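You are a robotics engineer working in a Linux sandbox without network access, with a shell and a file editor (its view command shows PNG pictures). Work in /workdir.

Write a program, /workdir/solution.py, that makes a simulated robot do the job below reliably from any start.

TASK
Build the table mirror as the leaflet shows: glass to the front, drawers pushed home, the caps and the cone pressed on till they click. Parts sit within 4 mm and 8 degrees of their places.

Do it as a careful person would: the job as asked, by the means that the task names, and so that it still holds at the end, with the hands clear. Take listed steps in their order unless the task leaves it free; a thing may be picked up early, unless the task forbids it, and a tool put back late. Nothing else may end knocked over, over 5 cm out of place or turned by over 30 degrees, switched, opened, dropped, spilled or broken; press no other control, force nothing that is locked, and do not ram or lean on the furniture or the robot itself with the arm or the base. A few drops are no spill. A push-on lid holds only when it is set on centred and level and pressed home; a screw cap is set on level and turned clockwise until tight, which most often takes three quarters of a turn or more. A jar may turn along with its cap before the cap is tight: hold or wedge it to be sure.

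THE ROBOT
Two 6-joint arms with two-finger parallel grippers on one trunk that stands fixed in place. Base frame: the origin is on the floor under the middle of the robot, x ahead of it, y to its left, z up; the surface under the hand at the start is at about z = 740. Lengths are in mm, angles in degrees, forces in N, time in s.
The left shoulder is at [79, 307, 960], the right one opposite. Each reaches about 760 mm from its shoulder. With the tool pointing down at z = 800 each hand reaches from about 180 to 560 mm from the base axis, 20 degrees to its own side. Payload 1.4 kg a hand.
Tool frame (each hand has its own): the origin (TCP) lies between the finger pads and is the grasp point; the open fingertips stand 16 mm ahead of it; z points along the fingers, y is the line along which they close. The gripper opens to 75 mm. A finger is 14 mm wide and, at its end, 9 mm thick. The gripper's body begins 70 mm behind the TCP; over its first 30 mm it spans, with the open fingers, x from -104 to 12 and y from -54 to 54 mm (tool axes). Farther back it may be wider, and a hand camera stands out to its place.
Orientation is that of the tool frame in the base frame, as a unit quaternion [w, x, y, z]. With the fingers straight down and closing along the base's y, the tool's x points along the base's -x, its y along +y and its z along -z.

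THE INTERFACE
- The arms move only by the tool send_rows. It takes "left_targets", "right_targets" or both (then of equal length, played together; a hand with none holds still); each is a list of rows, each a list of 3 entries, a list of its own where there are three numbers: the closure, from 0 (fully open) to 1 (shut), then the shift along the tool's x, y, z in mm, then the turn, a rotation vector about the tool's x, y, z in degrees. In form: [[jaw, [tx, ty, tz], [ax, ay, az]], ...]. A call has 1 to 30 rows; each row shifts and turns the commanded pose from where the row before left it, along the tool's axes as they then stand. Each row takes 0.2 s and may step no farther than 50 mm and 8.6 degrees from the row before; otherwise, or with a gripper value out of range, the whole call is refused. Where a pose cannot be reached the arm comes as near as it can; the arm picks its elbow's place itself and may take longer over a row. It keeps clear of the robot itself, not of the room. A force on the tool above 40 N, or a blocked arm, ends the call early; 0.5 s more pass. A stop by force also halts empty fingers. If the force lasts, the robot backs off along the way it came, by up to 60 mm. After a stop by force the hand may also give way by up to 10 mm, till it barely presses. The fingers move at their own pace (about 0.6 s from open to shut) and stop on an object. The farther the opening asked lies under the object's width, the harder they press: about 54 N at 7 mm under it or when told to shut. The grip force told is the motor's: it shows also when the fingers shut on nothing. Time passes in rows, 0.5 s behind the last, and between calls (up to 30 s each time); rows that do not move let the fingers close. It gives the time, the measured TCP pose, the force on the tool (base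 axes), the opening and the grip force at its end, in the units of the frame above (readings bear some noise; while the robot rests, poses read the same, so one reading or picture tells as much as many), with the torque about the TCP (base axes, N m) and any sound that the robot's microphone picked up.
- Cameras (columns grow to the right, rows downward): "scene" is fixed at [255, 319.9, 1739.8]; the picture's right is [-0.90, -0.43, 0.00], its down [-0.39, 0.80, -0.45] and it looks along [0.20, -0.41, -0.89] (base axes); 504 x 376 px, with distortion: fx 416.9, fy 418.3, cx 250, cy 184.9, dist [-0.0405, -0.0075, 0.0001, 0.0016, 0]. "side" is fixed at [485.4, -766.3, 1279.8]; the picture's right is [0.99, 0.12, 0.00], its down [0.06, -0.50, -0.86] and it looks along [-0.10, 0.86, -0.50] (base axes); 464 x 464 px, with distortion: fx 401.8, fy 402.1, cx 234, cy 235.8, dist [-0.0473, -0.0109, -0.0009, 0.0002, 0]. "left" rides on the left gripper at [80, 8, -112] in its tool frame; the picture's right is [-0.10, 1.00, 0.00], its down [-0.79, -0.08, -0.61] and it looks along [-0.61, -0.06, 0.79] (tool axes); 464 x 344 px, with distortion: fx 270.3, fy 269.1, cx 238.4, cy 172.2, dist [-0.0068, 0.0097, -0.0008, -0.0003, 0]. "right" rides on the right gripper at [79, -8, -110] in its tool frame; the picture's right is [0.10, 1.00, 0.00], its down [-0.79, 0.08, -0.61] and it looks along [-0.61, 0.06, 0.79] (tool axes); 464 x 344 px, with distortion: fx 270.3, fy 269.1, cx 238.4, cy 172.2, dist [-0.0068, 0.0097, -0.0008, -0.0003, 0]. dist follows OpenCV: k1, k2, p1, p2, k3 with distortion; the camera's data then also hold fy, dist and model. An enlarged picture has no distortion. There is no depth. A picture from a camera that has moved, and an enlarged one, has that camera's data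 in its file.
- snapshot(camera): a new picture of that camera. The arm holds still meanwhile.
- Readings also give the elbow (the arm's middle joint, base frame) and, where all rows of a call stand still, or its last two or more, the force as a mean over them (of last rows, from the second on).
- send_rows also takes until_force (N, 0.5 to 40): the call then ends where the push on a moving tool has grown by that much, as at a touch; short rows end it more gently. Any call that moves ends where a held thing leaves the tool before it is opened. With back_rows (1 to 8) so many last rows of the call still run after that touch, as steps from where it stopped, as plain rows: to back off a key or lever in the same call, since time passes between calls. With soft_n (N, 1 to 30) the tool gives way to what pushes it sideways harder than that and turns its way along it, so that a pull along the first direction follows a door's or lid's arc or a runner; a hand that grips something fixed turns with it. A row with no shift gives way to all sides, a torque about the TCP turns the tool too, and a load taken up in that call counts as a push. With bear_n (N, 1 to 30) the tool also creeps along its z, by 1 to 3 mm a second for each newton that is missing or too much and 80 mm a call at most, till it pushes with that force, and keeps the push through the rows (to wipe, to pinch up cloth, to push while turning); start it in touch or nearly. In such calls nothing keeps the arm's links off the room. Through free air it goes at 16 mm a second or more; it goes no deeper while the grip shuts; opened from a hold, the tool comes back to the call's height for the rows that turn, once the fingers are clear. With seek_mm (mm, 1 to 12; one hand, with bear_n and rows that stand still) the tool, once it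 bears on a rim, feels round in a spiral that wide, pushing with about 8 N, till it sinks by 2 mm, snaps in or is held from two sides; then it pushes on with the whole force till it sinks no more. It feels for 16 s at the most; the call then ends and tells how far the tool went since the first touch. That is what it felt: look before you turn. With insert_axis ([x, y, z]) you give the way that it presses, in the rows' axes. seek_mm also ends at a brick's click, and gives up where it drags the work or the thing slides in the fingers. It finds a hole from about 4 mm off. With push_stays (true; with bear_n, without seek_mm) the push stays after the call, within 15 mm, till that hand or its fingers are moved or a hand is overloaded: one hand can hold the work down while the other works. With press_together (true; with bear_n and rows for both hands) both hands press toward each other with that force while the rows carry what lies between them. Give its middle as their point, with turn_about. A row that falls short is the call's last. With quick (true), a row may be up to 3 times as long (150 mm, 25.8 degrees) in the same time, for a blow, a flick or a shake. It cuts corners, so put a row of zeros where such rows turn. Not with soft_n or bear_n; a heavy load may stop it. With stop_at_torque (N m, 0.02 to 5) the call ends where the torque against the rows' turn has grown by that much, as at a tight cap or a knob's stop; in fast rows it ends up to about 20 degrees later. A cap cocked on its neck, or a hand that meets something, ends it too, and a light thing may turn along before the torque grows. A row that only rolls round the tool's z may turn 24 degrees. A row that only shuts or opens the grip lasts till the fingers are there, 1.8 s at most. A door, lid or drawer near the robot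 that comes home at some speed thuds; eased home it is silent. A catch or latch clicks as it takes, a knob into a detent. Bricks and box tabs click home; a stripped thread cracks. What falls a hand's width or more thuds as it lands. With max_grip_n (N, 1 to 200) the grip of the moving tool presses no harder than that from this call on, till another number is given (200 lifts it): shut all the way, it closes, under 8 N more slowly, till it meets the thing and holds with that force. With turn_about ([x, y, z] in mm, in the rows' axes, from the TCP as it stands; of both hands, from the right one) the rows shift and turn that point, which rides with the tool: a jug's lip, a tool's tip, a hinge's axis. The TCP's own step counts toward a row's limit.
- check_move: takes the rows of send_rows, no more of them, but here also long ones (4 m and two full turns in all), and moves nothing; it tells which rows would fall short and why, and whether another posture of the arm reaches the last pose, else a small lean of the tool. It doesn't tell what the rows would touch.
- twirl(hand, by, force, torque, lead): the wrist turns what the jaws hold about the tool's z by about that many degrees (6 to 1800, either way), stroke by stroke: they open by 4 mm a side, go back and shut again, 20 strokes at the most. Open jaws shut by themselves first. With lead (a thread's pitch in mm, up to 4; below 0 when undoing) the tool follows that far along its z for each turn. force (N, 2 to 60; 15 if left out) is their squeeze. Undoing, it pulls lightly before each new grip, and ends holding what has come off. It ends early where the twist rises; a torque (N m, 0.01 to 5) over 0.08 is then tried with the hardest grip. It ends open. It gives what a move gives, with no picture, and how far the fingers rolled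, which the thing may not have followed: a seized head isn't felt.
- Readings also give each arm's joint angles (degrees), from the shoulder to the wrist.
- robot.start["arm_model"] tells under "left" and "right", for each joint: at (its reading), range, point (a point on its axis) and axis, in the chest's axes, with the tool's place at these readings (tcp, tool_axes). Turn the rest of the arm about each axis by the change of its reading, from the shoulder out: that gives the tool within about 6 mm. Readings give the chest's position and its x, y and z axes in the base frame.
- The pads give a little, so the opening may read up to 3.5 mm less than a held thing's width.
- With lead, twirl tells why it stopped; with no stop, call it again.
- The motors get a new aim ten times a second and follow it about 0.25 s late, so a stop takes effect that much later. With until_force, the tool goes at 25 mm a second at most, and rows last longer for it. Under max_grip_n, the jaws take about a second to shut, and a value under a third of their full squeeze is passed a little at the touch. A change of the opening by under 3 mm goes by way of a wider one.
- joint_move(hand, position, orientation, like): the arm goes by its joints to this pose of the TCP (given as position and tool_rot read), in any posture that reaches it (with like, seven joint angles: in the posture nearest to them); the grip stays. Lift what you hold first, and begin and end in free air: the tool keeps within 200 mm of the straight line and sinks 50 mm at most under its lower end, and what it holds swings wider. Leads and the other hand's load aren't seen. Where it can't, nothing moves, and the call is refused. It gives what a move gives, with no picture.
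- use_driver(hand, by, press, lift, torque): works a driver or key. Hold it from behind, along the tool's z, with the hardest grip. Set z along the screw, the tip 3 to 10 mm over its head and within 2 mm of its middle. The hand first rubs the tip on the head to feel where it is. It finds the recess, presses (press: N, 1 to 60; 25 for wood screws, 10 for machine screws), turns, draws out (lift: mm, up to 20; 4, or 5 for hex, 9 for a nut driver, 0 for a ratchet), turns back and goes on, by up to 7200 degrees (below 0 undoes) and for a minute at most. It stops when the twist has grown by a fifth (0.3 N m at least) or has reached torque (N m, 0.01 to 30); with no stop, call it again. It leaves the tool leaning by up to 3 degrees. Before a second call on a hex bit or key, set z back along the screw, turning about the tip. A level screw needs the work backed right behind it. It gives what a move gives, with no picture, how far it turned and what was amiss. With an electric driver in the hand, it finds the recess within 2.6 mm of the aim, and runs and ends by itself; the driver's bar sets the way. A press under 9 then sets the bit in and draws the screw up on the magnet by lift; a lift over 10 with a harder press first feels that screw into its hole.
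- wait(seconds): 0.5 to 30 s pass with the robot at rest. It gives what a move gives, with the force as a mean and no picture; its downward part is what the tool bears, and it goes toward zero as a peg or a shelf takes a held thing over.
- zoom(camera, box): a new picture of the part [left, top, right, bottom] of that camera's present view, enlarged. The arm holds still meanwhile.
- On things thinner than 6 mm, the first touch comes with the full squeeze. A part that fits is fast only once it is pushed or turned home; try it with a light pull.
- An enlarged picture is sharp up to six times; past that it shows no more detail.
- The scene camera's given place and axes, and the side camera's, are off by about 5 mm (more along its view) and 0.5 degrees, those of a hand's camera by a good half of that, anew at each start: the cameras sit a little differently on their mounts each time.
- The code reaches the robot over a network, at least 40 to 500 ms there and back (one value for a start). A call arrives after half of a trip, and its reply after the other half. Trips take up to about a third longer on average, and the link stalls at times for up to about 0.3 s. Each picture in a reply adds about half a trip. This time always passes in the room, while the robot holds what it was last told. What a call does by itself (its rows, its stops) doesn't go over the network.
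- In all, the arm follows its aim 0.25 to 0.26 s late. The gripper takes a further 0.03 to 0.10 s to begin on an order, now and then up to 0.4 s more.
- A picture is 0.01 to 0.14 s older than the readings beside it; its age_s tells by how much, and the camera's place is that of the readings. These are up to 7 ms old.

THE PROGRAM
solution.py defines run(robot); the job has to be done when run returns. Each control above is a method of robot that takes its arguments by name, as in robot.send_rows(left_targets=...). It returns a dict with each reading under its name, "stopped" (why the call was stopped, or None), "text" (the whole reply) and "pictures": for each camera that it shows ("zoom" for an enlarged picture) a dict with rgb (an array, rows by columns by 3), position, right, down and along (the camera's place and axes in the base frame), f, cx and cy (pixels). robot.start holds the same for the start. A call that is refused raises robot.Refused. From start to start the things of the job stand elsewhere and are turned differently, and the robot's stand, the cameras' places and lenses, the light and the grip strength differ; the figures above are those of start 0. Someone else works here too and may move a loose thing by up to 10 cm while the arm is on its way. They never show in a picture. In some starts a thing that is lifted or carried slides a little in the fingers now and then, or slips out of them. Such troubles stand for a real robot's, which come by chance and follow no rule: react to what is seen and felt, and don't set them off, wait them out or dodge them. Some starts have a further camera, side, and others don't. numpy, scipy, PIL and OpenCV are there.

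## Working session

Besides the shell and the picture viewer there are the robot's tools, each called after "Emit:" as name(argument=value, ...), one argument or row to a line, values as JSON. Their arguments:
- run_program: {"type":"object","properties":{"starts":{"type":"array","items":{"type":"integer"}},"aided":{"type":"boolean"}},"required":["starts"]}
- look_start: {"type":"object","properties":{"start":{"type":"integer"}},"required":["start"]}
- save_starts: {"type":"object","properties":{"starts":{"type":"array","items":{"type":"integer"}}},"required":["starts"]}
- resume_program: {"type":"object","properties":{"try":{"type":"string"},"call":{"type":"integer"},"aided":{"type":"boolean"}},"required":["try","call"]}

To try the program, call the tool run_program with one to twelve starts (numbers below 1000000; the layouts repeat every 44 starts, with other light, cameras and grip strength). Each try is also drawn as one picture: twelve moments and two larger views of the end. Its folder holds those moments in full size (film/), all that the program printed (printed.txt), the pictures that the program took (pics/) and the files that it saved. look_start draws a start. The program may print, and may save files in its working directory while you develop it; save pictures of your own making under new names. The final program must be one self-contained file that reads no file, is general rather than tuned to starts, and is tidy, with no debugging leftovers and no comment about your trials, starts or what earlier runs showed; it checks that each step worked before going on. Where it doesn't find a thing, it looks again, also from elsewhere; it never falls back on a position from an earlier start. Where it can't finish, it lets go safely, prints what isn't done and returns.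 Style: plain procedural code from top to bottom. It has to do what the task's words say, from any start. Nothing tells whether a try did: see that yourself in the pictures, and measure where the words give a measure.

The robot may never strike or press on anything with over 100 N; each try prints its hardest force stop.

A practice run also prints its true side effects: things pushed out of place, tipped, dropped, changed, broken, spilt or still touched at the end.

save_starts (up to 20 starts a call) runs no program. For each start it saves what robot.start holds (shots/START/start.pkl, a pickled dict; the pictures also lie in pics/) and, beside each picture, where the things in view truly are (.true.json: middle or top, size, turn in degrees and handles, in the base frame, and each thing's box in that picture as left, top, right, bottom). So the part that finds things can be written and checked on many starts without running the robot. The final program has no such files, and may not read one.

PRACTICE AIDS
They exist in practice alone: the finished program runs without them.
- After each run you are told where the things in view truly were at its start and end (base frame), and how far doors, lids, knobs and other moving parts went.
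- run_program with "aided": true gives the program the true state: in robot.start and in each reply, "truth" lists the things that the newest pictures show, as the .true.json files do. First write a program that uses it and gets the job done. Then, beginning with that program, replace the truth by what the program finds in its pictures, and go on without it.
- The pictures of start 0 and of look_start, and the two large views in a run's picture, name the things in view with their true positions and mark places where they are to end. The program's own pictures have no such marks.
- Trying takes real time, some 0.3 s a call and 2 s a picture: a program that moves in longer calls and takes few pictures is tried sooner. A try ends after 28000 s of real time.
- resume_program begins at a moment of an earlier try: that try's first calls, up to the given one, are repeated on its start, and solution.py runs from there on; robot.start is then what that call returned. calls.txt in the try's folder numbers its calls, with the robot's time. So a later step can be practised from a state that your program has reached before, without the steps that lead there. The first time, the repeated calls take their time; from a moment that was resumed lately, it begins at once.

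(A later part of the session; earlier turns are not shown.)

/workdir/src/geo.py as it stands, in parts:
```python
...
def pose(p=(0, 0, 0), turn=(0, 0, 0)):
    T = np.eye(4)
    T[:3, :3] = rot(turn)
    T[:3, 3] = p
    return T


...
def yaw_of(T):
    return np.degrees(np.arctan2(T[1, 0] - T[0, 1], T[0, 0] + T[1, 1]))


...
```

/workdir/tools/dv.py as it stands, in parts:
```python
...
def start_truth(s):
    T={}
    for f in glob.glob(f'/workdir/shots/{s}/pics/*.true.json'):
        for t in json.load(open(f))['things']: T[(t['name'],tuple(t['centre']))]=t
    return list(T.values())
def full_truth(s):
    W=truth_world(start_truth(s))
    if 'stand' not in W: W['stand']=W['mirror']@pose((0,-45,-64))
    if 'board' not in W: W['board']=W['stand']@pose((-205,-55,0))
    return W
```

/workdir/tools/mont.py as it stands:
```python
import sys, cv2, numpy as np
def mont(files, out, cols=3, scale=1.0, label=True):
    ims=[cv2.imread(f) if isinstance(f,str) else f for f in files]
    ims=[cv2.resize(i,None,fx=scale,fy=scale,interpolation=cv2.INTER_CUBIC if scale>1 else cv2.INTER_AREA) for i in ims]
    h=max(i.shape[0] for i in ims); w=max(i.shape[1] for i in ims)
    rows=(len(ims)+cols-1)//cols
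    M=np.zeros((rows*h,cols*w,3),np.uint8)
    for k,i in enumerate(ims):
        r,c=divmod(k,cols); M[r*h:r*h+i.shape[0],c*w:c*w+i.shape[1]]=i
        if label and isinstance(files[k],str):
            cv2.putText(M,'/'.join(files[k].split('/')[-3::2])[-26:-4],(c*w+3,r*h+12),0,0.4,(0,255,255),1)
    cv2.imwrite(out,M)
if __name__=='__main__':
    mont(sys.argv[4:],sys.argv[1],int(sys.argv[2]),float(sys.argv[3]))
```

```bash
cd /workdir && cat src/shape.py src/parts.py
```

```text
from geo import *
from scipy.spatial import ConvexHull


# ---------------------------------------------------------------- shapes made of convex solids

def box(xs, ys, zs):
    return np.array([(x, y, z) for x in xs for y in ys for z in zs], float)


def circle(r, z, at=(0, 0), n=24):
    a = np.arange(n) * 2 * np.pi / n
    r = r * 2 / (1 + np.cos(np.pi / n))
    return np.c_[at[0] + r * np.cos(a), at[1] + r * np.sin(a), np.full(n, float(z))]


def turned(profile, at=(0, 0), n=24):
    return np.vstack([circle(r, z, at, n) for r, z in profile])


def along_y(pts, height=0.0):
    """Lay a shape that was turned about z along y."""
    return np.c_[pts[:, 0], pts[:, 2], pts[:, 1] + height]


def quad(xs, ys, zs):
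    return box(xs, ys, zs)[[0, 1, 3, 2]]


def hull_of(pts):
    """Faces (as planes), edges (ends and both face normals) and triangles of a convex solid."""
    hull = ConvexHull(pts)
    edges = []
    for i, tri in enumerate(hull.simplices):
        for k, j in enumerate(hull.neighbors[i]):
            if j > i and hull.equations[i, :3] @ hull.equations[j, :3] < 0.99999:
                a, b = np.delete(tri, k)
                edges.append((pts[a], pts[b], hull.equations[i, :3], hull.equations[j, :3]))
    return np.unique(hull.equations.round(6), axis=0), edges, hull


def depth_in(shape, pts):
    """Distance of points from each solid of a shape, below 0 inside (a lower bound outside)."""
    planes = shape['planes']
    return np.maximum.reduceat(pts @ planes[:, :3].T + planes[:, 3], shape['first'], axis=1)


def make_shape(solids, lines=(), step=1.5, skin_step=5.0):
    """A shape from (points, colour) solids and closed lines, given as (points, normal), on their faces."""
    hulls = [hull_of(np.asarray(p, float)) for p, _ in solids]
    shape = {'planes': np.vstack([h[0] for h in hulls]),
             'first': np.cumsum([0] + [len(h[0]) for h in hulls[:-1]]),
             'corners': np.vstack([p for p, _ in solids])}
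    colours = np.array([c for _, c in solids])
    edges = [e + (k,) for k, h in enumerate(hulls) for e in h[1]]
    for pts, normal in lines:
        normals = np.broadcast_to(normal, pts.shape)
        edges += [(a, b, n, n, -1) for a, b, n in zip(pts, np.roll(pts, -1, axis=0), normals)]
    rows = []
    for a, b, n1, n2, owner in edges:
        length = np.linalg.norm(b - a)
        n = max(1, round(length / step))
        rows += [np.r_[a + (b - a) * (i + 0.5) / n, (b - a) / length, n1, n2, owner, length / n] for i in range(n)]
    rows = np.array(rows)
    p, n1, n2, owner = rows[:, :3], rows[:, 6:9], rows[:, 9:12], rows[:, 12].astype(int)
    sharp = (np.sum(n1 * n2, axis=1) < 0.8) | (owner < 0)
    alike = colours[owner][:, None] == colours[None, :]
    covered = [((depth_in(shape, p + 0.2 * d) < 0) & alike).any(axis=1) for d in (n1 - n2, n2 - n1, n1 + n2)]
    seam = sharp & (owner >= 0) & (covered[0] | covered[1]) & ~covered[2]
    shape.update(edge=p[~seam], way=rows[~seam, 3:6], n1=n1[~seam], n2=n2[~seam], sharp=sharp[~seam],
                 length=rows[~seam, 13])
    rng = np.random.default_rng(0)
    skin = []
    for (pts, colour), (_, _, hull) in zip(solids, hulls):
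        tri = np.asarray(pts, float)[hull.simplices]
        area = np.linalg.norm(np.cross(tri[:, 1] - tri[:, 0], tri[:, 2] - tri[:, 0]), axis=1) / 2
        n = int(area.sum() / skin_step ** 2) + 1
        pick = np.searchsorted(np.cumsum(area), (np.arange(n) + 0.5) / n * area.sum())
        mix = rng.dirichlet((1, 1, 1), n)
        skin.append((np.einsum('nk,nkd->nd', mix, tri[pick]), hull.equations[pick, :3], np.full(n, colour)))
    p, normal, colour = (np.concatenate(x) for x in zip(*skin))
    outside = depth_in(shape, p + 0.2 * normal).min(axis=1) > 0
    shape.update(skin=p[outside], skin_normal=normal[outside], skin_colour=colour[outside])
    shape['middle'] = (shape['corners'].min(axis=0) + shape['corners'].max(axis=0)) / 2
    shape['radius'] = np.linalg.norm(shape['corners'] - shape['middle'], axis=1).max()
    return shape


def hidden_by(shape, T, eye, pts, grow):
    """Which points the shape at pose T, grown by some mm, hides from the eye."""
    back = inv(T)
    eye = apply(back, eye)
    rays = apply(back, pts) - eye
    to_middle = shape['middle'] - eye
    reach = np.clip(rays @ to_middle / np.sum(rays * rays, axis=1), 0, 1)
    near = np.linalg.norm(rays * reach[:, None] - to_middle, axis=1) < shape['radius'] + abs(grow)
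    out = np.zeros(len(pts), bool)
    if near.any():
        planes = shape['planes']
        slope = rays[near] @ planes[:, :3].T
        slope[np.abs(slope) < 1e-9] = 1e-9
        t = (grow - planes[:, :3] @ eye - planes[:, 3]) / slope
        enter = np.maximum.reduceat(np.where(slope < 0, t, 0), shape['first'], axis=1)
        leave = np.minimum.reduceat(np.where(slope > 0, t, 1), shape['first'], axis=1)
        out[near] = (np.maximum(enter, 0) < np.minimum(leave, 1)).any(axis=1)
    return out
from shape import *


# ---------------------------------------------------------------- the parts and the gripper
# Each part's origin is the middle of its foot (a drawer's: of its front's foot; the mirror's: its centre),
# with x to the right and y to the back as seen from its front.

TABLE_Z, FELT_Z = 740.0, 748.0
UP, FRONT = np.array([0, 0, 1.0]), np.array([0, -1.0, 0])
CHEST_TOP, BAY_FLOOR, BAY_PITCH = 52.3, 12.6, 64.0
SOCKETS, RING, PEG = [(-74.0, 26.0), (74.0, 26.0)], (-40.3, -19.8), (50.0, -22.0)
POST_HEIGHT, FORK_DEPTH, TAB_HALF, DRAWER_LENGTH = 107.0, 31.5, 10.8, 90.0
DRAWERS = {'green drawer': -BAY_PITCH, 'pink drawer': 0.0, 'purple drawer': BAY_PITCH}


def square(at, half, zs):
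    return box((at[0] - half, at[0] + half), (at[1] - half, at[1] + half), zs)


def chest_shape():
    solids = [(box((-98, 98), (-50, 50), (9, CHEST_TOP)), 'white'),
              (turned([(3.8, CHEST_TOP), (3.8, CHEST_TOP + 7.5)], PEG, 12), 'white')]
    solids += [(square(at, 11.2, (CHEST_TOP, 74.2)), 'gold') for at in SOCKETS]
    lines = [(quad((x - 30.25, x + 30.25), (-50,), (BAY_FLOOR, 49.6)), FRONT) for x in DRAWERS.values()]
    lines += [(square(at, 8.7, (74.2,))[[0, 1, 3, 2]], UP) for at in SOCKETS]
    outward = circle(1, 0, n=32)
    for radius, facing in ((26.2, outward), (23.3, -outward)):
        lines += [(circle(radius, CHEST_TOP + 4, RING, 32), UP), (circle(radius, CHEST_TOP, RING, 32), facing)]
    return make_shape(solids, lines)


def drawer_shape(colour):
    tray = np.vstack([box((-28.9, 28.9), (3, 86), (0, 31)), box((-26.8, 26.8), (DRAWER_LENGTH,), (2.5, 31))])
    return make_shape([(box((-29, 29), (0, 3), (0, 34)), colour), (tray, colour),
                       (along_y(turned([(6.8, -15), (6.8, -7.5)], n=16), 17), 'gold'),
                       (along_y(turned([(3.3, -7.5), (3.3, 0)], n=12), 17), 'gold')],
                      [(quad((-26, 26), (3.3, DRAWER_LENGTH - 3), (31,)), UP)], skin_step=4)


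def post_shape():
    fork = POST_HEIGHT - FORK_DEPTH
    tines = [np.vstack([box((-6.9, 6.9), (s * 3.1, s * 6.9), (fork, POST_HEIGHT - 3)),
                        box((-6.9, 6.9), (s * 5.7, s * 6.9), (POST_HEIGHT,))]) for s in (-1, 1)]
    return make_shape([(p, 'gold') for p in [square((0, 0), 6.9, (0, fork))] + tines], step=1.0, skin_step=3)


def mirror_shape():
    tabs = [(box((s * 55, s * 80.5), (-2.35, 2.35), (-TAB_HALF, TAB_HALF)), 'rose') for s in (-1, 1)]
    shape = make_shape([(along_y(turned([(56.6, -4.9), (56.6, 4.9)], n=48)), 'rose')] + tabs,
                       [(along_y(circle(51.1, -4.9, n=48)), FRONT)], skin_step=3)
    glass = (shape['skin'][:, 1] < -4.8) & (np.hypot(shape['skin'][:, 0], shape['skin'][:, 2]) < 52)
    shape['skin_colour'][glass] = ''
    return shape


def stand_shape():
    solids = [(box((-83.7, 83.7), (-62, 62), (0, 3.5)), 'white')]
    for s in (-1, 1):
        xs = (s * 74.2 - 7.8, s * 74.2 + 7.8)
        solids += [(square((s * 40, -45), 13, (3.5, 21.6)), 'wood'), (box(xs, (32.2, 57.8), (3.5, 52)), 'wood'),
                   (box(xs, (32.2, 40.9), (52, 66)), 'wood'), (box(xs, (49.1, 57.8), (52, 66)), 'wood')]
    return make_shape(solids, [(square((s * 40, -45), 9, (21.6,))[[0, 1, 3, 2]], UP) for s in (-1, 1)])


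def finger_shape(side):
    """A finger whose pad lies in y = 0; only its outline is trusted."""
    rings = [box((a, b), (0, side * y), (z,)) for z, a, b, y in (
        (14.6, -2.5, 5, 2.8), (12, -6.9, 7, 2.8), (-4, -19.5, 7.7, 4.4), (-24, -31.4, 8.6, 9.6), (-48, -48, 10, 18.9),
        (-68, -66, 11, 21))]
    shape = make_shape([(np.vstack(pair), 'black') for pair in zip(rings, rings[1:])], step=1.0, skin_step=20)
    near_tip = shape['edge'][:, 2] > -44
    shape.update({key: shape[key][near_tip] for key in ('edge', 'way', 'n1', 'n2', 'length')})
    shape['sharp'] = np.zeros(near_tip.sum(), bool)
    return shape


def all_shapes():
    shapes = {name: drawer_shape(name.split()[0]) for name in DRAWERS}
    shapes.update(
        chest=chest_shape(), post=post_shape(), mirror=mirror_shape(), stand=stand_shape(),
        board=make_shape([(box((-300, 300), (-150, 150), (-8, 0)), 'felt')],
                         [(quad((-296.8, 296.8), (-146.8, 146.8), (0,)), UP)], step=3, skin_step=15),
        cap=make_shape([(turned([(13.2, 0), (13.4, 12), (11.4, 17.5), (8.3, 20.2), (2, 22)]), 'white')], step=1, skin_step=2),
        cone=make_shape([(turned([(11.9, 0), (11.9, 8.7), (2.2, 49.5)]), 'yellow')], step=1, skin_step=2),
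        dish=make_shape([(turned([(22.1, 0), (22.1, 16.1)], n=32), 'blue')], [(circle(19, 16.1, n=32), UP)], 1, 3),
        palm=make_shape([(box((-104, 12), (-54, 54), (-100, -67)), 'black')], step=20, skin_step=20),
        fingers=(finger_shape(1), finger_shape(-1)))
    return shapes


SHAPES = all_shapes()


def shape_of(name):
    return SHAPES[name.rstrip(' 12')]


def gripper_at(T, gap):
    """The two fingers and the palm as (shape, pose)."""
    return [(SHAPES['fingers'][0], T @ pose((0, gap / 2, 0))), (SHAPES['fingers'][1], T @ pose((0, -gap / 2, 0))),
            (SHAPES['palm'], T)]
```

```bash
cd /workdir && cat src/see.py src/dev0.py tools/dv.py
```

```text
from shape import *
from scipy.linalg import block_diag


# ---------------------------------------------------------------- pictures and outline matching

def make_view(pic):
    """A picture without distortion, with its camera and its edge strength by direction."""
    rgb = np.ascontiguousarray(pic['rgb'])
    K = np.array([[pic['f'], 0, pic['cx']], [0, pic.get('fy', pic['f']), pic['cy']], [0, 0, 1.0]])
    if pic.get('dist') is not None:
        maps = cv2.initUndistortRectifyMap(K, np.array(pic['dist'], float), None, K, rgb.shape[1::-1], cv2.CV_32F)
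        rgb = cv2.remap(rgb, *maps, cv2.INTER_LINEAR, borderMode=cv2.BORDER_REPLICATE)
    u, _, vt = np.linalg.svd(np.c_[pic['right'], pic['down'], pic['along']])
    told = shifted(np.eye(4), pic['position'])
    told[:3, :3] = u @ vt
    tone = cv2.GaussianBlur(np.log(rgb.astype(np.float32) + 25), (0, 0), 0.8)
    tone = 2.0 * tone - tone.mean(axis=2, keepdims=True)
    gx, gy = (cv2.Sobel(tone, cv2.CV_32F, *d, scale=1 / 8) for d in ((1, 0), (0, 1)))
    floor = max(0.006, 2.5 * float(np.median(np.sqrt((gx * gx + gy * gy).mean(axis=2)))))
    return {'rgb': rgb, 'K': K, 'told': told, 'cam': told, 'gx': gx, 'gy': gy, 'floor': floor,
            'size': np.array(rgb.shape[1::-1])}


def project(view, pts):
    c = apply(inv(view['cam']), pts)
    depth = np.maximum(c[..., 2], 1.0)
    return c[..., :2] / depth[..., None] * np.diag(view['K'])[:2] + view['K'][:2, 2], depth


def in_picture(view, uv, border=3):
    return ((uv >= border) & (uv <= view['size'] - 1 - border)).all(axis=-1)


def unhidden(view, pts, own, others):
    eye = view['cam'][:3, 3]
    keep = np.arange(len(pts))
    for (shape, T), grow in [(o, -0.25) for o in own] + [(o[:2], o[2]) for o in others]:
        keep = keep[~hidden_by(shape, T, eye, pts[keep], grow)]
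    return keep


def outline(view, things, others=(), spacing=4.0, border=3):
    """Points on the edges of (shape, pose) things that the view shows: place, direction, weight, thing."""
    parts = []
    for k, (shape, T) in enumerate(things):
        sight = unit(apply(inv(T), view['cam'][:3, 3]) - shape['edge'])
        a, b = np.sum(sight * shape['n1'], axis=1), np.sum(sight * shape['n2'], axis=1)
        rim = a * b < 0
        i = np.flatnonzero(rim | (shape['sharp'] & (np.minimum(a, b) > 0.1)))
        pts, way = apply(T, shape['edge'][i]), shape['way'][i] @ T[:3, :3].T
        uv, depth = project(view, pts)
        span = np.linalg.norm(project(view, pts + way)[0] - uv, axis=1) * shape['length'][i]
        span[~in_picture(view, uv, border) | (depth < 20)] = 0
        chosen = np.diff(np.cumsum(np.minimum(span / spacing, 1)) // 1, prepend=0) > 0
        weight = np.where(rim[i], 1.0, 0.5) * np.clip(span / spacing, 1, 3)
        parts.append(np.c_[pts, way, weight, np.full(len(i), k)][chosen])
    rows = np.vstack(parts)
    rows = rows[unhidden(view, rows[:, :3], things, others)]
    return rows[:, :3], rows[:, 3:6], rows[:, 6], rows[:, 7].astype(int)


def edge_normals(view, pts, way):
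    uv = project(view, pts)[0]
    t = unit(project(view, pts + 0.1 * way)[0] - uv)
    return uv, np.c_[-t[:, 1], t[:, 0]]


def edge_strength(view, gx, gy, nx, ny):
    """How clearly there is an edge across the normal, and the raw gradient."""
    across = np.sqrt(np.mean((gx * nx + gy * ny) ** 2, axis=-1))
    along = np.sqrt(np.mean((gy * nx - gx * ny) ** 2, axis=-1))
    g = np.maximum(across - 1.5 * along, 0)
    return g / (g + 2 * view['floor']), across


def edges_near(view, uv, normal, reach):
    """Offsets (px) and strengths of the edges met along each normal."""
    steps = np.arange(-reach - 1, reach + 2, dtype=np.float32)
    side = np.c_[normal[:, 1], -normal[:, 0]]
    gx = gy = 0
    for s in (-1.5, 0, 1.5):
        at = ((uv + s * side)[:, None] + steps[None, :, None] * normal[:, None]).astype(np.float32)
        gx = gx + cv2.remap(view['gx'], at, None, cv2.INTER_LINEAR) / 3
        gy = gy + cv2.remap(view['gy'], at, None, cv2.INTER_LINEAR) / 3
    strength, g = edge_strength(view, gx, gy, normal[:, 0, None, None], normal[:, 1, None, None])
    a, b, c = g[:, :-2], g[:, 1:-1], g[:, 2:]
    peak = (b > a) & (b >= c) & (strength[:, 1:-1] > 0.2)
    offset = steps[1:-1] + np.where(peak, 0.5 * (a - c) / np.minimum(a - 2 * b + c, -1e-9), 0)
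    return offset, np.where(peak, strength[:, 1:-1], 0)


def best_edges(offset, strength, expected, sigma):
    like = strength ** 2 * np.exp(-0.5 * ((offset - expected[:, None]) / sigma[:, None]) ** 2)
    i, j = np.arange(len(like)), like.argmax(axis=1)
    return offset[i, j], strength[i, j], like[i, j]


def pixel_slopes(view, pts, normal, pivot):
    """Pixels along the normals for each mm of shift and each degree of turn about the pivot."""
    R = view['cam'][:3, :3]
    c = (pts - view['cam'][:3, 3]) @ R
    n = normal * np.diag(view['K'])[:2]
    d = (np.c_[n, -np.sum(n * c[:, :2], axis=1) / c[:, 2]] / c[:, 2:]) @ R.T
    return np.c_[d, np.radians(np.cross(pts - pivot, d))]


def motion(x, pivot):
    return pose(pivot + x[:3], x[3:]) @ pose(-pivot)


def as_vector(M, pivot):
    return np.r_[apply(M, pivot) - pivot, rotvec(M)]


def middle_of(shape, T):
    return apply(T, shape['middle'])


def adjust(views, things, slacks, others, pivot, cov, start=None, blur=(3, 2, 1.4, 1.1)):
    """Lay the things' edges on those in the views of one camera.

    The things share one motion about the pivot (covariance cov: the camera's error), and each has one of
    its own about its middle (covariances slacks). start holds first guesses of the things' poses.
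    Gives the shared motion and its covariance, and each thing's pose without it, share of matched edges
    and amount of edges in view.
    """
    n = len(things)
    prior = block_diag(*[np.linalg.inv(c) for c in [cov] + list(slacks)])
    shared, poses = start or (np.eye(4), [T for _, T in things])
    info, share, amount = prior, np.zeros(n), np.zeros(n)
    for sigma in blur:
        now = [(shape, shared @ T) for (shape, _), T in zip(things, poses)]
        middles = np.array([middle_of(*thing) for thing in now])
        rows = []
        for view in views:
            pts, way, weight, owner = outline(view, now, others)
            if len(pts):
                uv, normal = edge_normals(view, pts, way)
                J = np.zeros((len(pts), n + 1, 6))
                J[:, 0] = pixel_slopes(view, pts, normal, apply(shared, pivot))
                J[np.arange(len(pts)), owner + 1] = pixel_slopes(view, pts, normal, middles[owner])
                noise = np.hypot(0.9, 0.25 * view['K'][0, 0] / project(view, pts)[1])
                rows.append((J.reshape(len(pts), -1), weight, owner, noise) + edges_near(view, uv, normal, int(4 * sigma) + 3))
        if not rows:
            break
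        J, weight, owner, noise, offset, strength = (np.concatenate(x) for x in zip(*rows))
        x0 = np.concatenate([as_vector(shared, pivot)] +
                            [as_vector(T @ inv(T0), middle_of(shape, T0)) for (shape, T0), T in zip(things, poses)])
        x = np.zeros(len(x0))
        for _ in range(4):
            found, clear, like = best_edges(offset, strength, J @ x, sigma * noise)
            w = 0.25 * weight * like / noise ** 2
            info = prior + J.T @ (w[:, None] * J)
            x = np.linalg.solve(info, J.T @ (w * found) - prior @ x0)
        shared = motion(x[:6], apply(shared, pivot)) @ shared
        poses = [motion(d, middle_of(shape, T)) @ T for (shape, _), T, d in zip(things, poses, x[6:].reshape(n, 6))]
        fits = np.minimum(clear / 0.5, 1) * np.exp(-0.5 * ((found - J @ x) / (1.3 * noise)) ** 2)
        amount = np.bincount(owner, weight, n)
        share = np.bincount(owner, weight * fits, n) / np.maximum(amount, 1e-6)
    return {'shared': shared, 'cov': np.linalg.inv(info)[:6, :6], 'poses': poses, 'share': share, 'amount': amount}


def spread(*sigmas):
    return np.diag(np.square(np.array(sigmas, float)))


EXACT = spread(*[0.001] * 6)


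# ---------------------------------------------------------------- coarse search by edges and colours

# log(red / green), log(blue / green) and their spreads
COLOURS = {'white': (0.03, -0.05, 0.05, 0.06), 'felt': (-0.11, -0.16, 0.06, 0.07), 'gold': (0.21, -0.52, 0.12, 0.2),
           'yellow': (0.16, -0.72, 0.11, 0.2), 'blue': (-0.55, 0.3, 0.22, 0.14), 'green': (-0.5, -0.15, 0.16, 0.1),
           'pink': (0.55, 0.17, 0.18, 0.13), 'purple': (0.2, 0.52, 0.12, 0.22), 'rose': (0.3, 0.05, 0.12, 0.08),
           'wood': (0.18, -0.28, 0.08, 0.1)}
DIRECTIONS = 8
LAYER = {name: DIRECTIONS + i for i, name in enumerate(COLOURS)}


def chroma(rgb):
    tone = np.log(cv2.GaussianBlur(rgb.astype(np.float32), (0, 0), 0.7) + 4)
    return tone[..., 0] - tone[..., 1], tone[..., 2] - tone[..., 1], tone.max(axis=2)


def colour_map(view, name):
    if 'chroma' not in view:
        view['chroma'] = chroma(view['rgb'])
    a, b, light = view['chroma']
    a0, b0, sa, sb = COLOURS[name]
    cast = view.get('cast', (0, 0))
    like = np.exp(-0.5 * (((a - a0 - cast[0]) / sa) ** 2 + ((b - b0 - cast[1]) / sb) ** 2) ** 2 / 3)
    dark = 4.1 if name == 'white' else 3.5
    return (like * np.clip((light - dark) / 0.4, 0, 1)).astype(np.float32)


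def score_layers(view, soft, masked):
    """Edge strength by direction and likeness to each colour, softened; a rim and the mask say nothing."""
    if 'layers' not in view:
        xx, xy, yy = ((a * b).mean(axis=2) for a, b in ((view['gx'],) * 2, (view['gx'], view['gy']), (view['gy'],) * 2))
        edges = []
        for a in np.arange(DIRECTIONS) * np.pi / DIRECTIONS:
            c, s = float(np.cos(a)), float(np.sin(a))
            across = np.maximum(xx * c * c + 2 * xy * c * s + yy * s * s, 0)
            g = np.maximum(np.sqrt(across) - 1.5 * np.sqrt(np.maximum(xx + yy - across, 0)), 0)
            edges.append(g * g / (g * g + 4 * view['floor'] ** 2))
        view['layers'] = {0: edges + [colour_map(view, name) for name in COLOURS]}
    if (soft, masked) not in view['layers']:
        disc = cv2.getStructuringElement(cv2.MORPH_ELLIPSE, (2 * int(soft * 0.7) + 1,) * 2)
        layers = [cv2.GaussianBlur(cv2.dilate(m, disc) if i < DIRECTIONS else m, (0, 0), 0.6 * soft)
                  for i, m in enumerate(view['layers'][0])]
        layers = np.pad(np.array(layers, np.float32), ((0, 0), (1, 1), (1, 1)), constant_values=0.3)
        if masked and 'mask' in view:
            layers[:, 1:-1, 1:-1][:, view['mask']] = 0.3
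        view['layers'][soft, masked] = layers
    return view['layers'][soft, masked]


def skin_points(view, things, others, count, border=2):
    """Up to count points on each thing's visible skin, with their colours' layers and their things."""
    rows = []
    for k, (shape, T) in enumerate(things):
        sight = unit(apply(inv(T), view['cam'][:3, 3]) - shape['skin'])
        pts = apply(T, shape['skin'])
        uv, depth = project(view, pts)
        facing = np.sum(sight * shape['skin_normal'], axis=1) > 0.2
        i = np.flatnonzero(facing & in_picture(view, uv, border) & (depth > 20))
        i = i[np.isin(shape['skin_colour'][i], list(LAYER))]
        for colour in np.unique(shape['skin_colour'][i]):
            j = i[shape['skin_colour'][i] == colour]
            j = j[::int(np.sqrt(len(i) * len(j)) / count) + 1]
            rows.append(np.c_[pts[j], np.full(len(j), LAYER[colour]), np.full(len(j), k)])
    rows = np.vstack(rows + [np.zeros((0, 5))])
    rows = rows[unhidden(view, rows[:, :3], things, others)]
    return rows[:, :3], rows[:, 3].astype(int), rows[:, 4].astype(int)


def search(view, things, others, pivot, cov, tries=3000, masked=True, keep=3):
    """The best few (score, motion) for the things, drawn at random with covariance cov.

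    They are then improved step by step; with keep 0 the best draw is given as it is.
    """
    rng = np.random.default_rng(1)
    root = np.linalg.cholesky(cov)
    pts, way, weight, _ = outline(view, things, others, 6.0, -30)
    skin, colour, _ = skin_points(view, things, others, 60, -30)
    if len(pts) < 6:
        return []
    thin, lean = slice(None, None, len(pts) // 260 + 1), slice(None, None, len(skin) // 140 + 1)
    pts, way, weight, skin, colour = pts[thin], way[thin], weight[thin], skin[lean], colour[lean]
    normal = edge_normals(view, pts, way)[1]
    layer = np.r_[np.round(np.arctan2(normal[:, 1], normal[:, 0]) / np.pi * DIRECTIONS).astype(int) % DIRECTIONS, colour]
    slopes = pixel_slopes(view, pts, normal, pivot) @ root
    sight = slopes.T @ slopes / len(pts)
    weight = np.r_[0.6 * weight / weight.sum(), np.full(len(skin), 0.4 / max(len(skin), 1))].astype(np.float32)
    pts = (np.vstack([pts, skin]) - pivot).astype(np.float32)
    back, (width, height), K = inv(view['cam']), view['size'], view['K'].astype(np.float32)

    def scores(z, soft):
        layers = score_layers(view, soft, masked)
        x = z @ root.T
        R = (back[:3, :3] @ Rotation.from_rotvec(np.radians(x[:, 3:])).as_matrix()).astype(np.float32)
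        c = R @ pts.T + apply(back, pivot + x[:, :3]).astype(np.float32)[:, :, None]
        depth = np.maximum(c[:, 2], 1)
        u = np.clip(c[:, 0] / depth * K[0, 0] + K[0, 2] + 1.5, 0, width + 1).astype(np.int32)
        v = np.clip(c[:, 1] / depth * K[1, 1] + K[1, 2] + 1.5, 0, height + 1).astype(np.int32)
        return layers[layer, v, u] @ weight - 0.003 * np.sum(z * z, axis=1)

    scatter = np.sqrt(np.trace(sight))
    soft = 6.0 if scatter > 16 else 3.0 if scatter > 5 else 1.5
    z = np.vstack([np.zeros((1, 6)), 1.2 * rng.standard_normal((tries, 6))])
    first = scores(z, soft)
    if not keep:
        return [(first.max(), motion(root @ z[first.argmax()], pivot))]
    z = z[np.argsort(-first)[:max(3, tries // 150)]]
    while soft >= 1.5:
        step = np.linalg.cholesky(np.linalg.inv(4 * np.eye(6) + sight / (0.6 * soft) ** 2))
        for shrink in (1.0, 1.0, 0.6, 0.35):
            trial = z[:, None] + shrink * rng.standard_normal((len(z), 30, 6)) @ step.T
            trial[:, 0] = z
            s = scores(trial.reshape(-1, 6), soft).reshape(len(z), -1)
            z, best = trial[np.arange(len(z)), s.argmax(axis=1)], s.max(axis=1)
        order = np.argsort(-best)[:max(3, len(z) * 2 // 3)]
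        z, best, soft = z[order], best[order], soft / 2
    chosen = []
    for i in range(len(z)):
        if all((z[i] - z[j]) @ sight @ (z[i] - z[j]) > 4 for j in chosen):
            chosen.append(i)
    return [(best[i], motion(root @ z[i], pivot)) for i in chosen[:keep]]


def colour_share(view, thing, others):
    """How much of a thing's visible skin has the colours that it should have."""
    pts, layer, _ = skin_points(view, [thing], others, 150)
    if len(pts) < 5:
        return 0.0
    u, v = np.round(project(view, pts)[0]).astype(int).T
    return float(score_layers(view, 1.5, False)[layer, v + 1, u + 1].mean())


def locate(views, thing, others, cov, tries=1500, masked=True):
    """Search for one thing round its supposed pose, first in the last view: its pose and how well it fits."""
    shape, T = thing
    pivot = middle_of(shape, T)
    best = {'T': T, 'share': 0.0, 'amount': 0.0, 'colour': 0.0, 'score': 0.0}
    for _, M in search(views[-1], [thing], others, pivot, cov, tries, masked):
        fit = adjust(views, [thing], [cov], others, pivot, EXACT, (np.eye(4), [M @ T]), (2, 1.4, 1.1))
        colour = colour_share(views[-1], (shape, fit['poses'][0]), others)
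        score = fit['share'][0] * min(1.0, 0.3 + colour)
        if score > best['score']:
            best = {'T': fit['poses'][0], 'share': fit['share'][0], 'amount': fit['amount'][0], 'colour': colour,
                    'score': score}
    return best
# early survey helpers (development only)
from kin import *
import pickle
LOG=[]
S={}
def read_pose(r,h):
    w,x,y,z=r[h+'_tool_rot']; T=np.eye(4); T[:3,:3]=Rotation.from_quat([x,y,z,w]).as_matrix(); T[:3,3]=r[h+'_position']; return T
def cam_pose(p):
    C=np.eye(4); M=np.c_[p['right'],p['down'],p['along']]; u,_,v=np.linalg.svd(M); C[:3,:3]=u@v; C[:3,3]=p['position']; return C
def init(robot):
    S['robot']=robot; S['r']=robot.start; S['jaw']={'left':0,'right':0}
    S['X']={h:inv(read_pose(robot.start,h))@cam_pose(robot.start['pictures'][h]) for h in SIDE} if 'right' in robot.start['pictures'] else None
    if S['X'] is None:
        S['X']={h:inv(read_pose(robot.start,h))@cam_pose(robot.snapshot(camera=h)['pictures'][h]) for h in SIDE}
def cur(h): return read_pose(S['r'],h)
def send(h,rows,**kw):
    r=S['robot'].send_rows(**{h+'_targets':rows},**kw); S['r']=r
    if r['stopped']: print('STOP',r['stopped'])
    return r
def rows_for(h,poses,jaw):
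    rows=[];A=cur(h)
    for B in poses:
        D=inv(A)@B; rows.append([float(jaw),D[:3,3].tolist(),rotvec(D).tolist()]); A=B
    return rows
def go(h,T,jaw=None,step=30,joint=False,**kw):
    if jaw is not None: S['jaw'][h]=jaw
    A=cur(h); d,a=gap_between(A,T)
    if joint:
        q0=inverse(h,A)[0]; q1=inverse(h,T)[0]
        n=int(max(d/step,a/6,np.abs(q1-q0).max()/4.5))+1
        P=[forward(h,q0+(q1-q0)*(i+1)/n) for i in range(n)]
    else:
        n=int(max(d/step,a/6))+1
        P=[blend(A,T,(i+1)/n) for i in range(n)]
    rows=rows_for(h,P,S['jaw'][h])
    for i in range(0,len(rows),30):
        r=send(h,rows[i:i+30],**kw)
        if r['stopped']: break
    return r
def jaw(h,j,**kw):
    S['jaw'][h]=j
    return send(h,[[j,[0,0,0],[0,0,0]]],**kw)
def look_pose(h,P,d,heading,elev,off=-8):
    # camera d from P, facing along heading, elev below the horizon; P lies off degrees from the axis
    X=S['X'][h]
    a=np.radians(heading);e=np.radians(elev)
    v=np.array([np.cos(a)*np.cos(e),np.sin(a)*np.cos(e),-np.sin(e)])
    T=tool_down((0,0,0),heading,(90-elev)-37.6-off)
    T[:3,3]=np.array(P)-d*v-T[:3,:3]@X[:3,3]
    return T
def shot(cam,box=None,tag=''):
    r=S['robot'].snapshot(camera=cam) if box is None else S['robot'].zoom(camera=cam,box=[int(b) for b in box])
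    p=r['pictures'][cam if box is None else 'zoom']
    LOG.append(dict(cam=cam,box=box,pic=p,read={k:v for k,v in S['r'].items() if k not in('pictures','text')},truth=r.get('truth'),tag=tag))
    return p
def zoom_at(cam,P,size,tag=''):
    p0=S['robot'].start['pictures'][cam]
    C=cur(cam)@S['X'][cam] if cam in SIDE else cam_pose(p0)
    c=apply(inv(C),P); u=p0['cx']+p0['f']*c[0]/c[2]; v=p0['cy']+p0['f']*c[1]/c[2]
    H,W=p0['rgb'].shape[:2]; w=max(size/2*p0['f']/c[2],W/12); hh=w*H/W
    u=np.clip(u,w,W-w); v=np.clip(v,hh,H-hh)
    return shot(cam,[u-w,v-hh,u+w,v+hh],tag)
def save(): pickle.dump(LOG,open('log.pkl','wb'))
import sys,pickle,json,glob,time; sys.path.insert(0,'/workdir/src'); sys.path.insert(0,'/workdir/tools')
from see import *
from kin import *
from parts import *
from mont import mont
np.set_printoptions(precision=2,suppress=True,linewidth=200)
def draw(view,things,others=(),scale=1.5,col=(0,255,255),im=None,text=None):
    if im is None: im=cv2.resize(view['rgb'][...,::-1],None,fx=scale,fy=scale,interpolation=cv2.INTER_CUBIC).copy()
    if things:
        pts,way,w,o=outline(view,things,others,spacing=4)
        for p in project(view,pts)[0]:
            q=(p+0.5)*scale-0.5
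            cv2.circle(im,(int(q[0]*16),int(q[1]*16)),10,col,-1,cv2.LINE_AA,4)
    if text: cv2.putText(im,text,(3,14),0,0.45,(255,255,255),1)
    return im
def truth_world(things):
    W={};n={'post':0,'cap':0}
    for t in things:
        nm=t['name']; c=np.array(t['centre'])
        if 'yaw' not in t: continue
        T=pose(c,(0,0,t['yaw']))
        if 'chest' in nm: W['chest']=T@pose((0,0,-37))
        elif 'drawer' in nm: W[nm.split()[0]+' drawer']=T@pose((0,-37.5,-17))
        elif 'cap' in nm: n['cap']+=1; W[f"cap {n['cap']}"]=T@pose((0,0,-11))
        elif 'post' in nm: n['post']+=1; W[f"post {n['post']}"]=T@pose((0,0,-53.5))
        elif 'round' in nm: W['mirror']=T
        elif 'dish' in nm: W['dish']=T@pose((0,0,-8))
        elif 'cone' in nm: W['cone']=T@pose((0,0,-25))
        elif 'stand' in nm: W['stand']=T@pose((0,0,-33))
        elif 'board' in nm: W['board']=T@pose((0,0,4))
    return W
def start_truth(s):
    T={}
    for f in glob.glob(f'/workdir/shots/{s}/pics/*.true.json'):
        for t in json.load(open(f))['things']: T[(t['name'],tuple(t['centre']))]=t
    return list(T.values())
def full_truth(s):
    W=truth_world(start_truth(s))
    if 'stand' not in W: W['stand']=W['mirror']@pose((0,-45,-64))
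    if 'board' not in W: W['board']=W['stand']@pose((-205,-55,0))
    return W
```

View /workdir/start0/pics/000_scene.png

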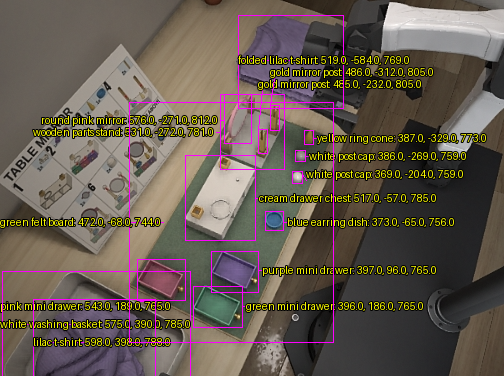

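```bash
cd /workdir && ls start0/pics shots/0 shots/0/pics runs runs/005_start5 v | head -150; cat solution.py; cat tools/mont.py; cat shots/0/pics/*scene*.true.json | head -c 2500
```

```text
runs:
002_start0
003_start0
004_start0
005_start0
005_start17
005_start5

runs/005_start5:
calls.txt
film
film.png
log.pkl
pics
printed.txt
solution.py

shots/0:
pics
start.pkl

shots/0/pics:
000_left.json
000_left.png
000_left.true.json
000_right.json
000_right.png
000_right.true.json
000_scene.json
000_scene.png
000_scene.true.json
000_side.json
000_side.png
000_side.true.json

start0/pics:
000_left.json
000_left.png
000_right.json
000_right.png
000_scene.json
000_scene.png
000_side.json
000_side.png

v:
X.pkl
a.png
b.png
c.png
groups.pkl
groups2.pkl
groups3.pkl
m2.txt
par.pkl
import sys; sys.path.insert(0,'/workdir/src')
from dev0 import *
def run(robot):
    init(robot)
    tr={t['name']:t for t in robot.start['truth']}
    ch=np.array(tr['cream drawer chest']['centre']); bd=np.array(tr['green felt board']['centre'])
    park={h:forward(h,[-35,-25,120,85,90,0]) for h in SIDE}
    for h in SIDE: go(h,park[h],joint=True)
    shot('scene',tag='park')
    for dx,dy in ((0,0),(0,190),(0,-190)): zoom_at('scene',bd+(dx,dy,30),380,tag='scene')
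    rng=np.random.default_rng(5)
    for h in SIDE:
        s=SIDE[h]; n=0
        while n<14:
            P=bd+(rng.uniform(-50,50),s*rng.uniform(-80,180),30)
            T=look_pose(h,P,rng.uniform(230,330),-s*rng.uniform(-30,90),rng.uniform(35,75))
            q,m=inverse(h,T)
            if m<4 or T[2,3]<915 or T[0,3]>bd[0]+60: continue
            go(h,T,joint=True,jaw=[0,0,0,0,0,0,0,0,0.23,0.45,0.64,0.81,1,0][n]); r=send(h,[[S['jaw'][h],[0,0,0],[0,0,0]]])
            shot(h,tag='wide'); n+=1
            if n in(8,9,11,13): zoom_at(h,apply(cur(h),(0,0,0)),110,tag='fingers')
        go(h,park[h],joint=True)
    # the left camera looks at the right gripper
    G=tool_down((300,-130,960),0)
    go('right',G,joint=True)
    for hd,jw in ((0,0),(90,0),(50,0),(-30,1)):
        go('right',tool_down((300,-130,960),hd),jaw=jw)
        T=look_pose('left',(310,-130,1020),380,-80,10,off=-10); print(inverse('left',T),T[:3,3])
        go('left',T,joint=True); shot('left',tag='gripper'); zoom_at('left',(310,-130,1020),300,tag='gripper')
        if 'side' in robot.start['pictures']: zoom_at('side',(300,-130,1030),300,tag='gripper')
    save()
import sys, cv2, numpy as np
def mont(files, out, cols=3, scale=1.0, label=True):
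    ims=[cv2.imread(f) if isinstance(f,str) else f for f in files]
    ims=[cv2.resize(i,None,fx=scale,fy=scale,interpolation=cv2.INTER_CUBIC if scale>1 else cv2.INTER_AREA) for i in ims]
    h=max(i.shape[0] for i in ims); w=max(i.shape[1] for i in ims)
    rows=(len(ims)+cols-1)//cols
    M=np.zeros((rows*h,cols*w,3),np.uint8)
    for k,i in enumerate(ims):
        r,c=divmod(k,cols); M[r*h:r*h+i.shape[0],c*w:c*w+i.shape[1]]=i
        if label and isinstance(files[k],str):
            cv2.putText(M,'/'.join(files[k].split('/')[-3::2])[-26:-4],(c*w+3,r*h+12),0,0.4,(0,255,255),1)
    cv2.imwrite(out,M)
if __name__=='__main__':
    mont(sys.argv[4:],sys.argv[1],int(sys.argv[2]),float(sys.argv[3]))
{"time_s": 0.0, "things": [{"name": "cream drawer chest", "centre": [517.0, -57.0, 785.0], "size": [196.0, 100.0, 74.0], "yaw": -89.0, "tilt": 0, "foot_top_z": [748.0, 822.0], "box": [185, 155, 255, 240]}, {"name": "green mini drawer", "centre": [396.0, 186.0, 765.0], "size": [58.0, 105.0, 34.0], "yaw": -89.0, "tilt": 0, "foot_top_z": [748.0, 782.0], "box": [193, 286, 242, 327]}, {"name": "pink mini drawer", "centre": [543.0, 189.0, 765.0], "size": [58.0, 105.0, 34.0], "yaw": -89.0, "tilt": 0, "foot_top_z": [748.0, 782.0], "box": [137, 259, 185, 300]}, {"name": "purple mini drawer", "centre": [397.0, 96.0, 765.0], "size": [58.0, 105.0, 34.0], "yaw": -89.0, "tilt": 0, "foot_top_z": [748.0, 782.0], "box": [211, 251, 258, 292]}, {"name": "gold mirror post", "centre": [485.0, -232.0, 805.0], "size": [14.0, 14.0, 107.0], "yaw": -89.0, "tilt": 0, "foot_top_z": [752.0, 859.0], "box": [258, 129, 267, 153]}, {"name": "gold mirror post", "centre": [486.0, -312.0, 805.0], "size": [14.0, 14.0, 107.0], "yaw": -89.0, "tilt": 0, "foot_top_z": [752.0, 859.0], "box": [270, 105, 279, 130]}, {"name":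 "round pink mirror", "centre": [576.0, -271.0, 812.0], "size": [161.0, 10.0, 116.0], "yaw": -89.0, "tilt": 0, "foot_top_z": [754.0, 870.0], "box": [224, 94, 251, 143]}, {"name": "blue earring dish", "centre": [373.0, -65.0, 756.0], "size": [44.0, 44.0, 16.0], "yaw": 11.0, "tilt": 0, "foot_top_z": [748.0, 764.0], "box": [265, 211, 283, 230]}, {"name": "white post cap", "centre": [369.0, -204.0, 759.0], "size": [27.0, 27.0, 22.0], "yaw": -6.0, "tilt": 0, "foot_top_z": [748.0, 770.0], "box": [292, 171, 302, 183]}, {"name": "white post cap", "centre": [386.0, -269.0, 759.0], "size": [27.0, 27.0, 22.0], "yaw": -89.0, "tilt": 0, "foot_top_z": [748.0, 770.0], "box": [295, 150, 305, 161]}, {"name": "yellow ring cone", "centre": [387.0, -329.0, 773.0], "size": [24.0, 24.0, 50.0], "yaw": -89.0, "tilt": 0, "foot_top_z": [748.0, 798.0], "box": [304, 130, 313, 144]}, {"name": "wooden parts stand", "centre": [531.0, -272.0, 781.0], "size": [168.0, 124.0, 66.0], "yaw": -89.0, "tilt": 0, "foot_top_z": [748.0, 814.0], "box": [220, 94, 284, 169]}, {"name": "white washing basket", "centre": [575.0, 390.0, 785.0], "size": [310.0, 250.0, 90.0], "yaw": 180.0, "tilt": 0, "foot_top_z": [740.0, 830.0], "box": [2, 271, 190, 382]}, {"name": "lilac t-shirt", "centre": [598.0, 398.0, 788.0], "corners": [[450.0, 462.0, 751.0], [497.0, 313.0, 746.0], [673.0, 335.0, 805.0], [669.0, 488.0, 747.0]], "top_z": 888
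```

```bash
cd /workdir && cat > /tmp/t.py <<'E'
import sys; sys.path.insert(0,'/workdir/tools')
from dv import *
for s in range(20):
    W=full_truth(s); B=W['board']; tr={t['name']:t for t in start_truth(s)}
    def f(n):
        T=inv(B)@W[n]; 
        if 'drawer' in n: T=T@pose((0,37.5,0))
        return f"({T[0,3]:4.0f},{T[1,3]:4.0f},{yaw_of(T):4.0f})"
    st=pickle.load(open(f'shots/{s}/start.pkl','rb'))
    print(s,f"B({B[0,3]:.0f},{B[1,3]:.0f},{yaw_of(B):.0f}) ch{f('chest')}t{tr['cream drawer chest']['tilt']} W({W['chest'][0,3]:.0f},{W['chest'][1,3]:.0f}) g{f('green drawer')} pu{f('purple drawer')} pi{f('pink drawer')} dish{f('dish') if 'dish' in W else ''} mir({W['mirror'][0,3]:.0f},{W['mirror'][1,3]:.0f})",'S' if 'side' in st['pictures'] else '')
E
python3 /tmp/t.py; ls runs/005_start5/pics | head -80 | tr '\n' ' '
```

```text
0 B(472,-68,-89) ch( -10,  45,   0)t0 W(517,-57) g(-255, -72,   0) pu(-165, -72,   0) pi(-256,  75,   0) dish(  -5, -99, 100) mir(576,-271) S
1 B(389,79,-95) ch( -27, -18, -95)t0 W(373,108) g(-255, -71,   0) pu(-164, -72,   0) pi(-255,  76,   0) dish(  76,  -0,  12) mir(470,-135) S
2 B(480,15,-93) ch( -25, -48, -96)t0 W(433,42) g(-255, -71,   0) pu(-165, -72,   0) pi(-254,  76,   0) dish(-301, 206,  84) mir(568,-196) S
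3 B(378,-13,-92) ch(-103, 137,  -1)t6 W(519,85) g(-256, -70,   0) pu(-166, -71,   0) pi(-255,  77,   0) dish(  65, -91,-133) mir(469,-222) S
4 B(425,43,-90) ch(   3,  15, -56)t0 W(440,40) g(-255, -74,   0) pu(-165, -73,   0) pi(-256,  73,   0) dish(-183, 159,  80) mir(527,-161) S
5 B(385,28,-91) ch( -10,  45,   0)t0 W(430,37) g(-255, -71,   0) pu(-165, -72,   0) pi(-254,  76,   0) dish( -57, -75, 144) mir(481,-179) S
6 B(435,39,-94) ch( -31,  15,  63)t0 W(453,69) g(-255, -72,   0) pu(-165, -73,   0) pi(-258,  96,  85) dish(  35,-155,-112) mir(520,-172) S
7 B(417,42,-90) ch(  -5, 129,  -8)t7 W(546,47) g(-254, -75,   0) pu(-164, -74,   0) pi(-255,  72,   0) dish(-157,  25, -48) mir(518,-162) S
8 B(425,-69,-89) ch(  10,  -7,  77)t0 W(418,-79) g(-255, -72,   0) pu(-165, -72,   0) pi(-246,  90, -44) dish( -84, 195,  90) mir(528,-272) S
9 B(413,-6,-91) ch(   4, -62, -92)t0 W(351,-9) g(-255, -73,   0) pu(-165, -73,   0) pi(-231,  77, 179) dish(-148, 112,  77) mir(511,-212) S
10 B(485,60,-90) ch( -86,  96, 150)t0 W(581,146) g(-272, -76, 155) pu(-165, -72,   0) pi(-255,  75,   0) dish(  90, -52,  -5) mir(585,-145) S
11 B(531,-15,-92) ch( -13, -74, 163)t0 W(458,1) g(-255, -72,   0) pu(-165, -72,   0) pi(-255,  75,   0) dish(  29,  72,-162) mir(624,-223) S
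12 B(535,-90,-90) ch( -11, -66, 129)t0 W(469,-79) g(-255, -72,   0) pu(-165, -72,   0) pi(-255,  75,   0) dish(-152,  43, 175) mir(635,-295) S
13 B(373,24,-92) ch(  24, -25,  99)t0 W(347,1) g(-255, -73,   0) pu(-165, -73,   0) pi(-266,  71,-123) dish(-111, 154, -19) mir(467,-184) S
14 B(488,-56,-89) ch(  13,   7, 118)t0 W(495,-69) g(-255, -71,   0) pu(-165, -71,   0) pi(-265,  75,-170) dish(-165, 157, 149) mir(590,-260) S
15 B(436,79,-89) ch(  12,  62,-108)t0 W(498,68) g(-255, -73,   0) pu(-165, -73,   0) pi(-256,  74,   0) dish(-152, 105,-112) mir(540,-124) S
16 B(313,9,-90) ch( -25,  -6,  91)t0 W(307,34) g(-256, -71,   0) pu(-153, -76, 109) pi(-255,  76,   0) dish(  50, 149,  -4) mir(412,-196) S
17 B(464,-42,-90) ch( -76,  69,   7)t0 W(533,34) g(-266, -77,  31) pu(-165, -73,   0) pi(-256,  74,   0) dish( -24, -76, -23) mir(564,-246) S
18 B(467,-82,-89) ch(  -3, -39,  35)t0 W(428,-80) g(-255, -70,   0) pu(-165, -71,   0) pi(-271,  83,  -7) dish( -32, 146,  75) mir(569,-286) S
19 B(385,10,-90) ch(   3, -40, 129)t0 W(345,7) g(-255, -72,   0) pu(-165, -72,   0) pi(-266,  94,-171) dish(-176, 130, -23) mir(485,-195) S
000_left.json 000_left.png 000_right.json 000_right.png 000_scene.json 000_scene.png 000_side.json 000_side.png 004_scene.json 004_scene.png 005_zoom.json 005_zoom.png 006_zoom.json 006_zoom.png 007_zoom.json 007_zoom.png 011_left.json 011_left.png 014_left.json 014_left.png 018_left.json 018_left.png 022_left.json 022_left.png 026_left.json 026_left.png 029_left.json 029_left.png 033_left.json 033_left.png 037_left.json 037_left.png 038_zoom.json 038_zoom.png 041_left.json 041_left.png 042_zoom.json 042_zoom.png 046_left.json 046_left.png 049_left.json 049_left.png 050_zoom.json 050_zoom.png 054_left.json 054_left.png 057_left.json 057_left.png 058_zoom.json 058_zoom.png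 062_left.json 062_left.png 068_right.json 068_right.png 071_right.json 071_right.png 075_right.json 075_right.png 078_right.json 078_right.png 082_right.json 082_right.png 085_right.json 085_right.png 089_right.json 089_right.png 093_right.json 093_right.png 094_zoom.json 094_zoom.png 097_right.json 097_right.png 098_zoom.json 098_zoom.png 102_right.json 102_right.png 106_right.json 106_right.png 107_zoom.json 107_zoom.png 
```

```bash
cd /workdir && python3 tools/mont.py v/a.png 4 0.85 $(for s in 1 2 3 4 5 6 7 8 9 10 11 12; do echo shots/$s/pics/000_scene.png; done)
```

```text
(no output)
```

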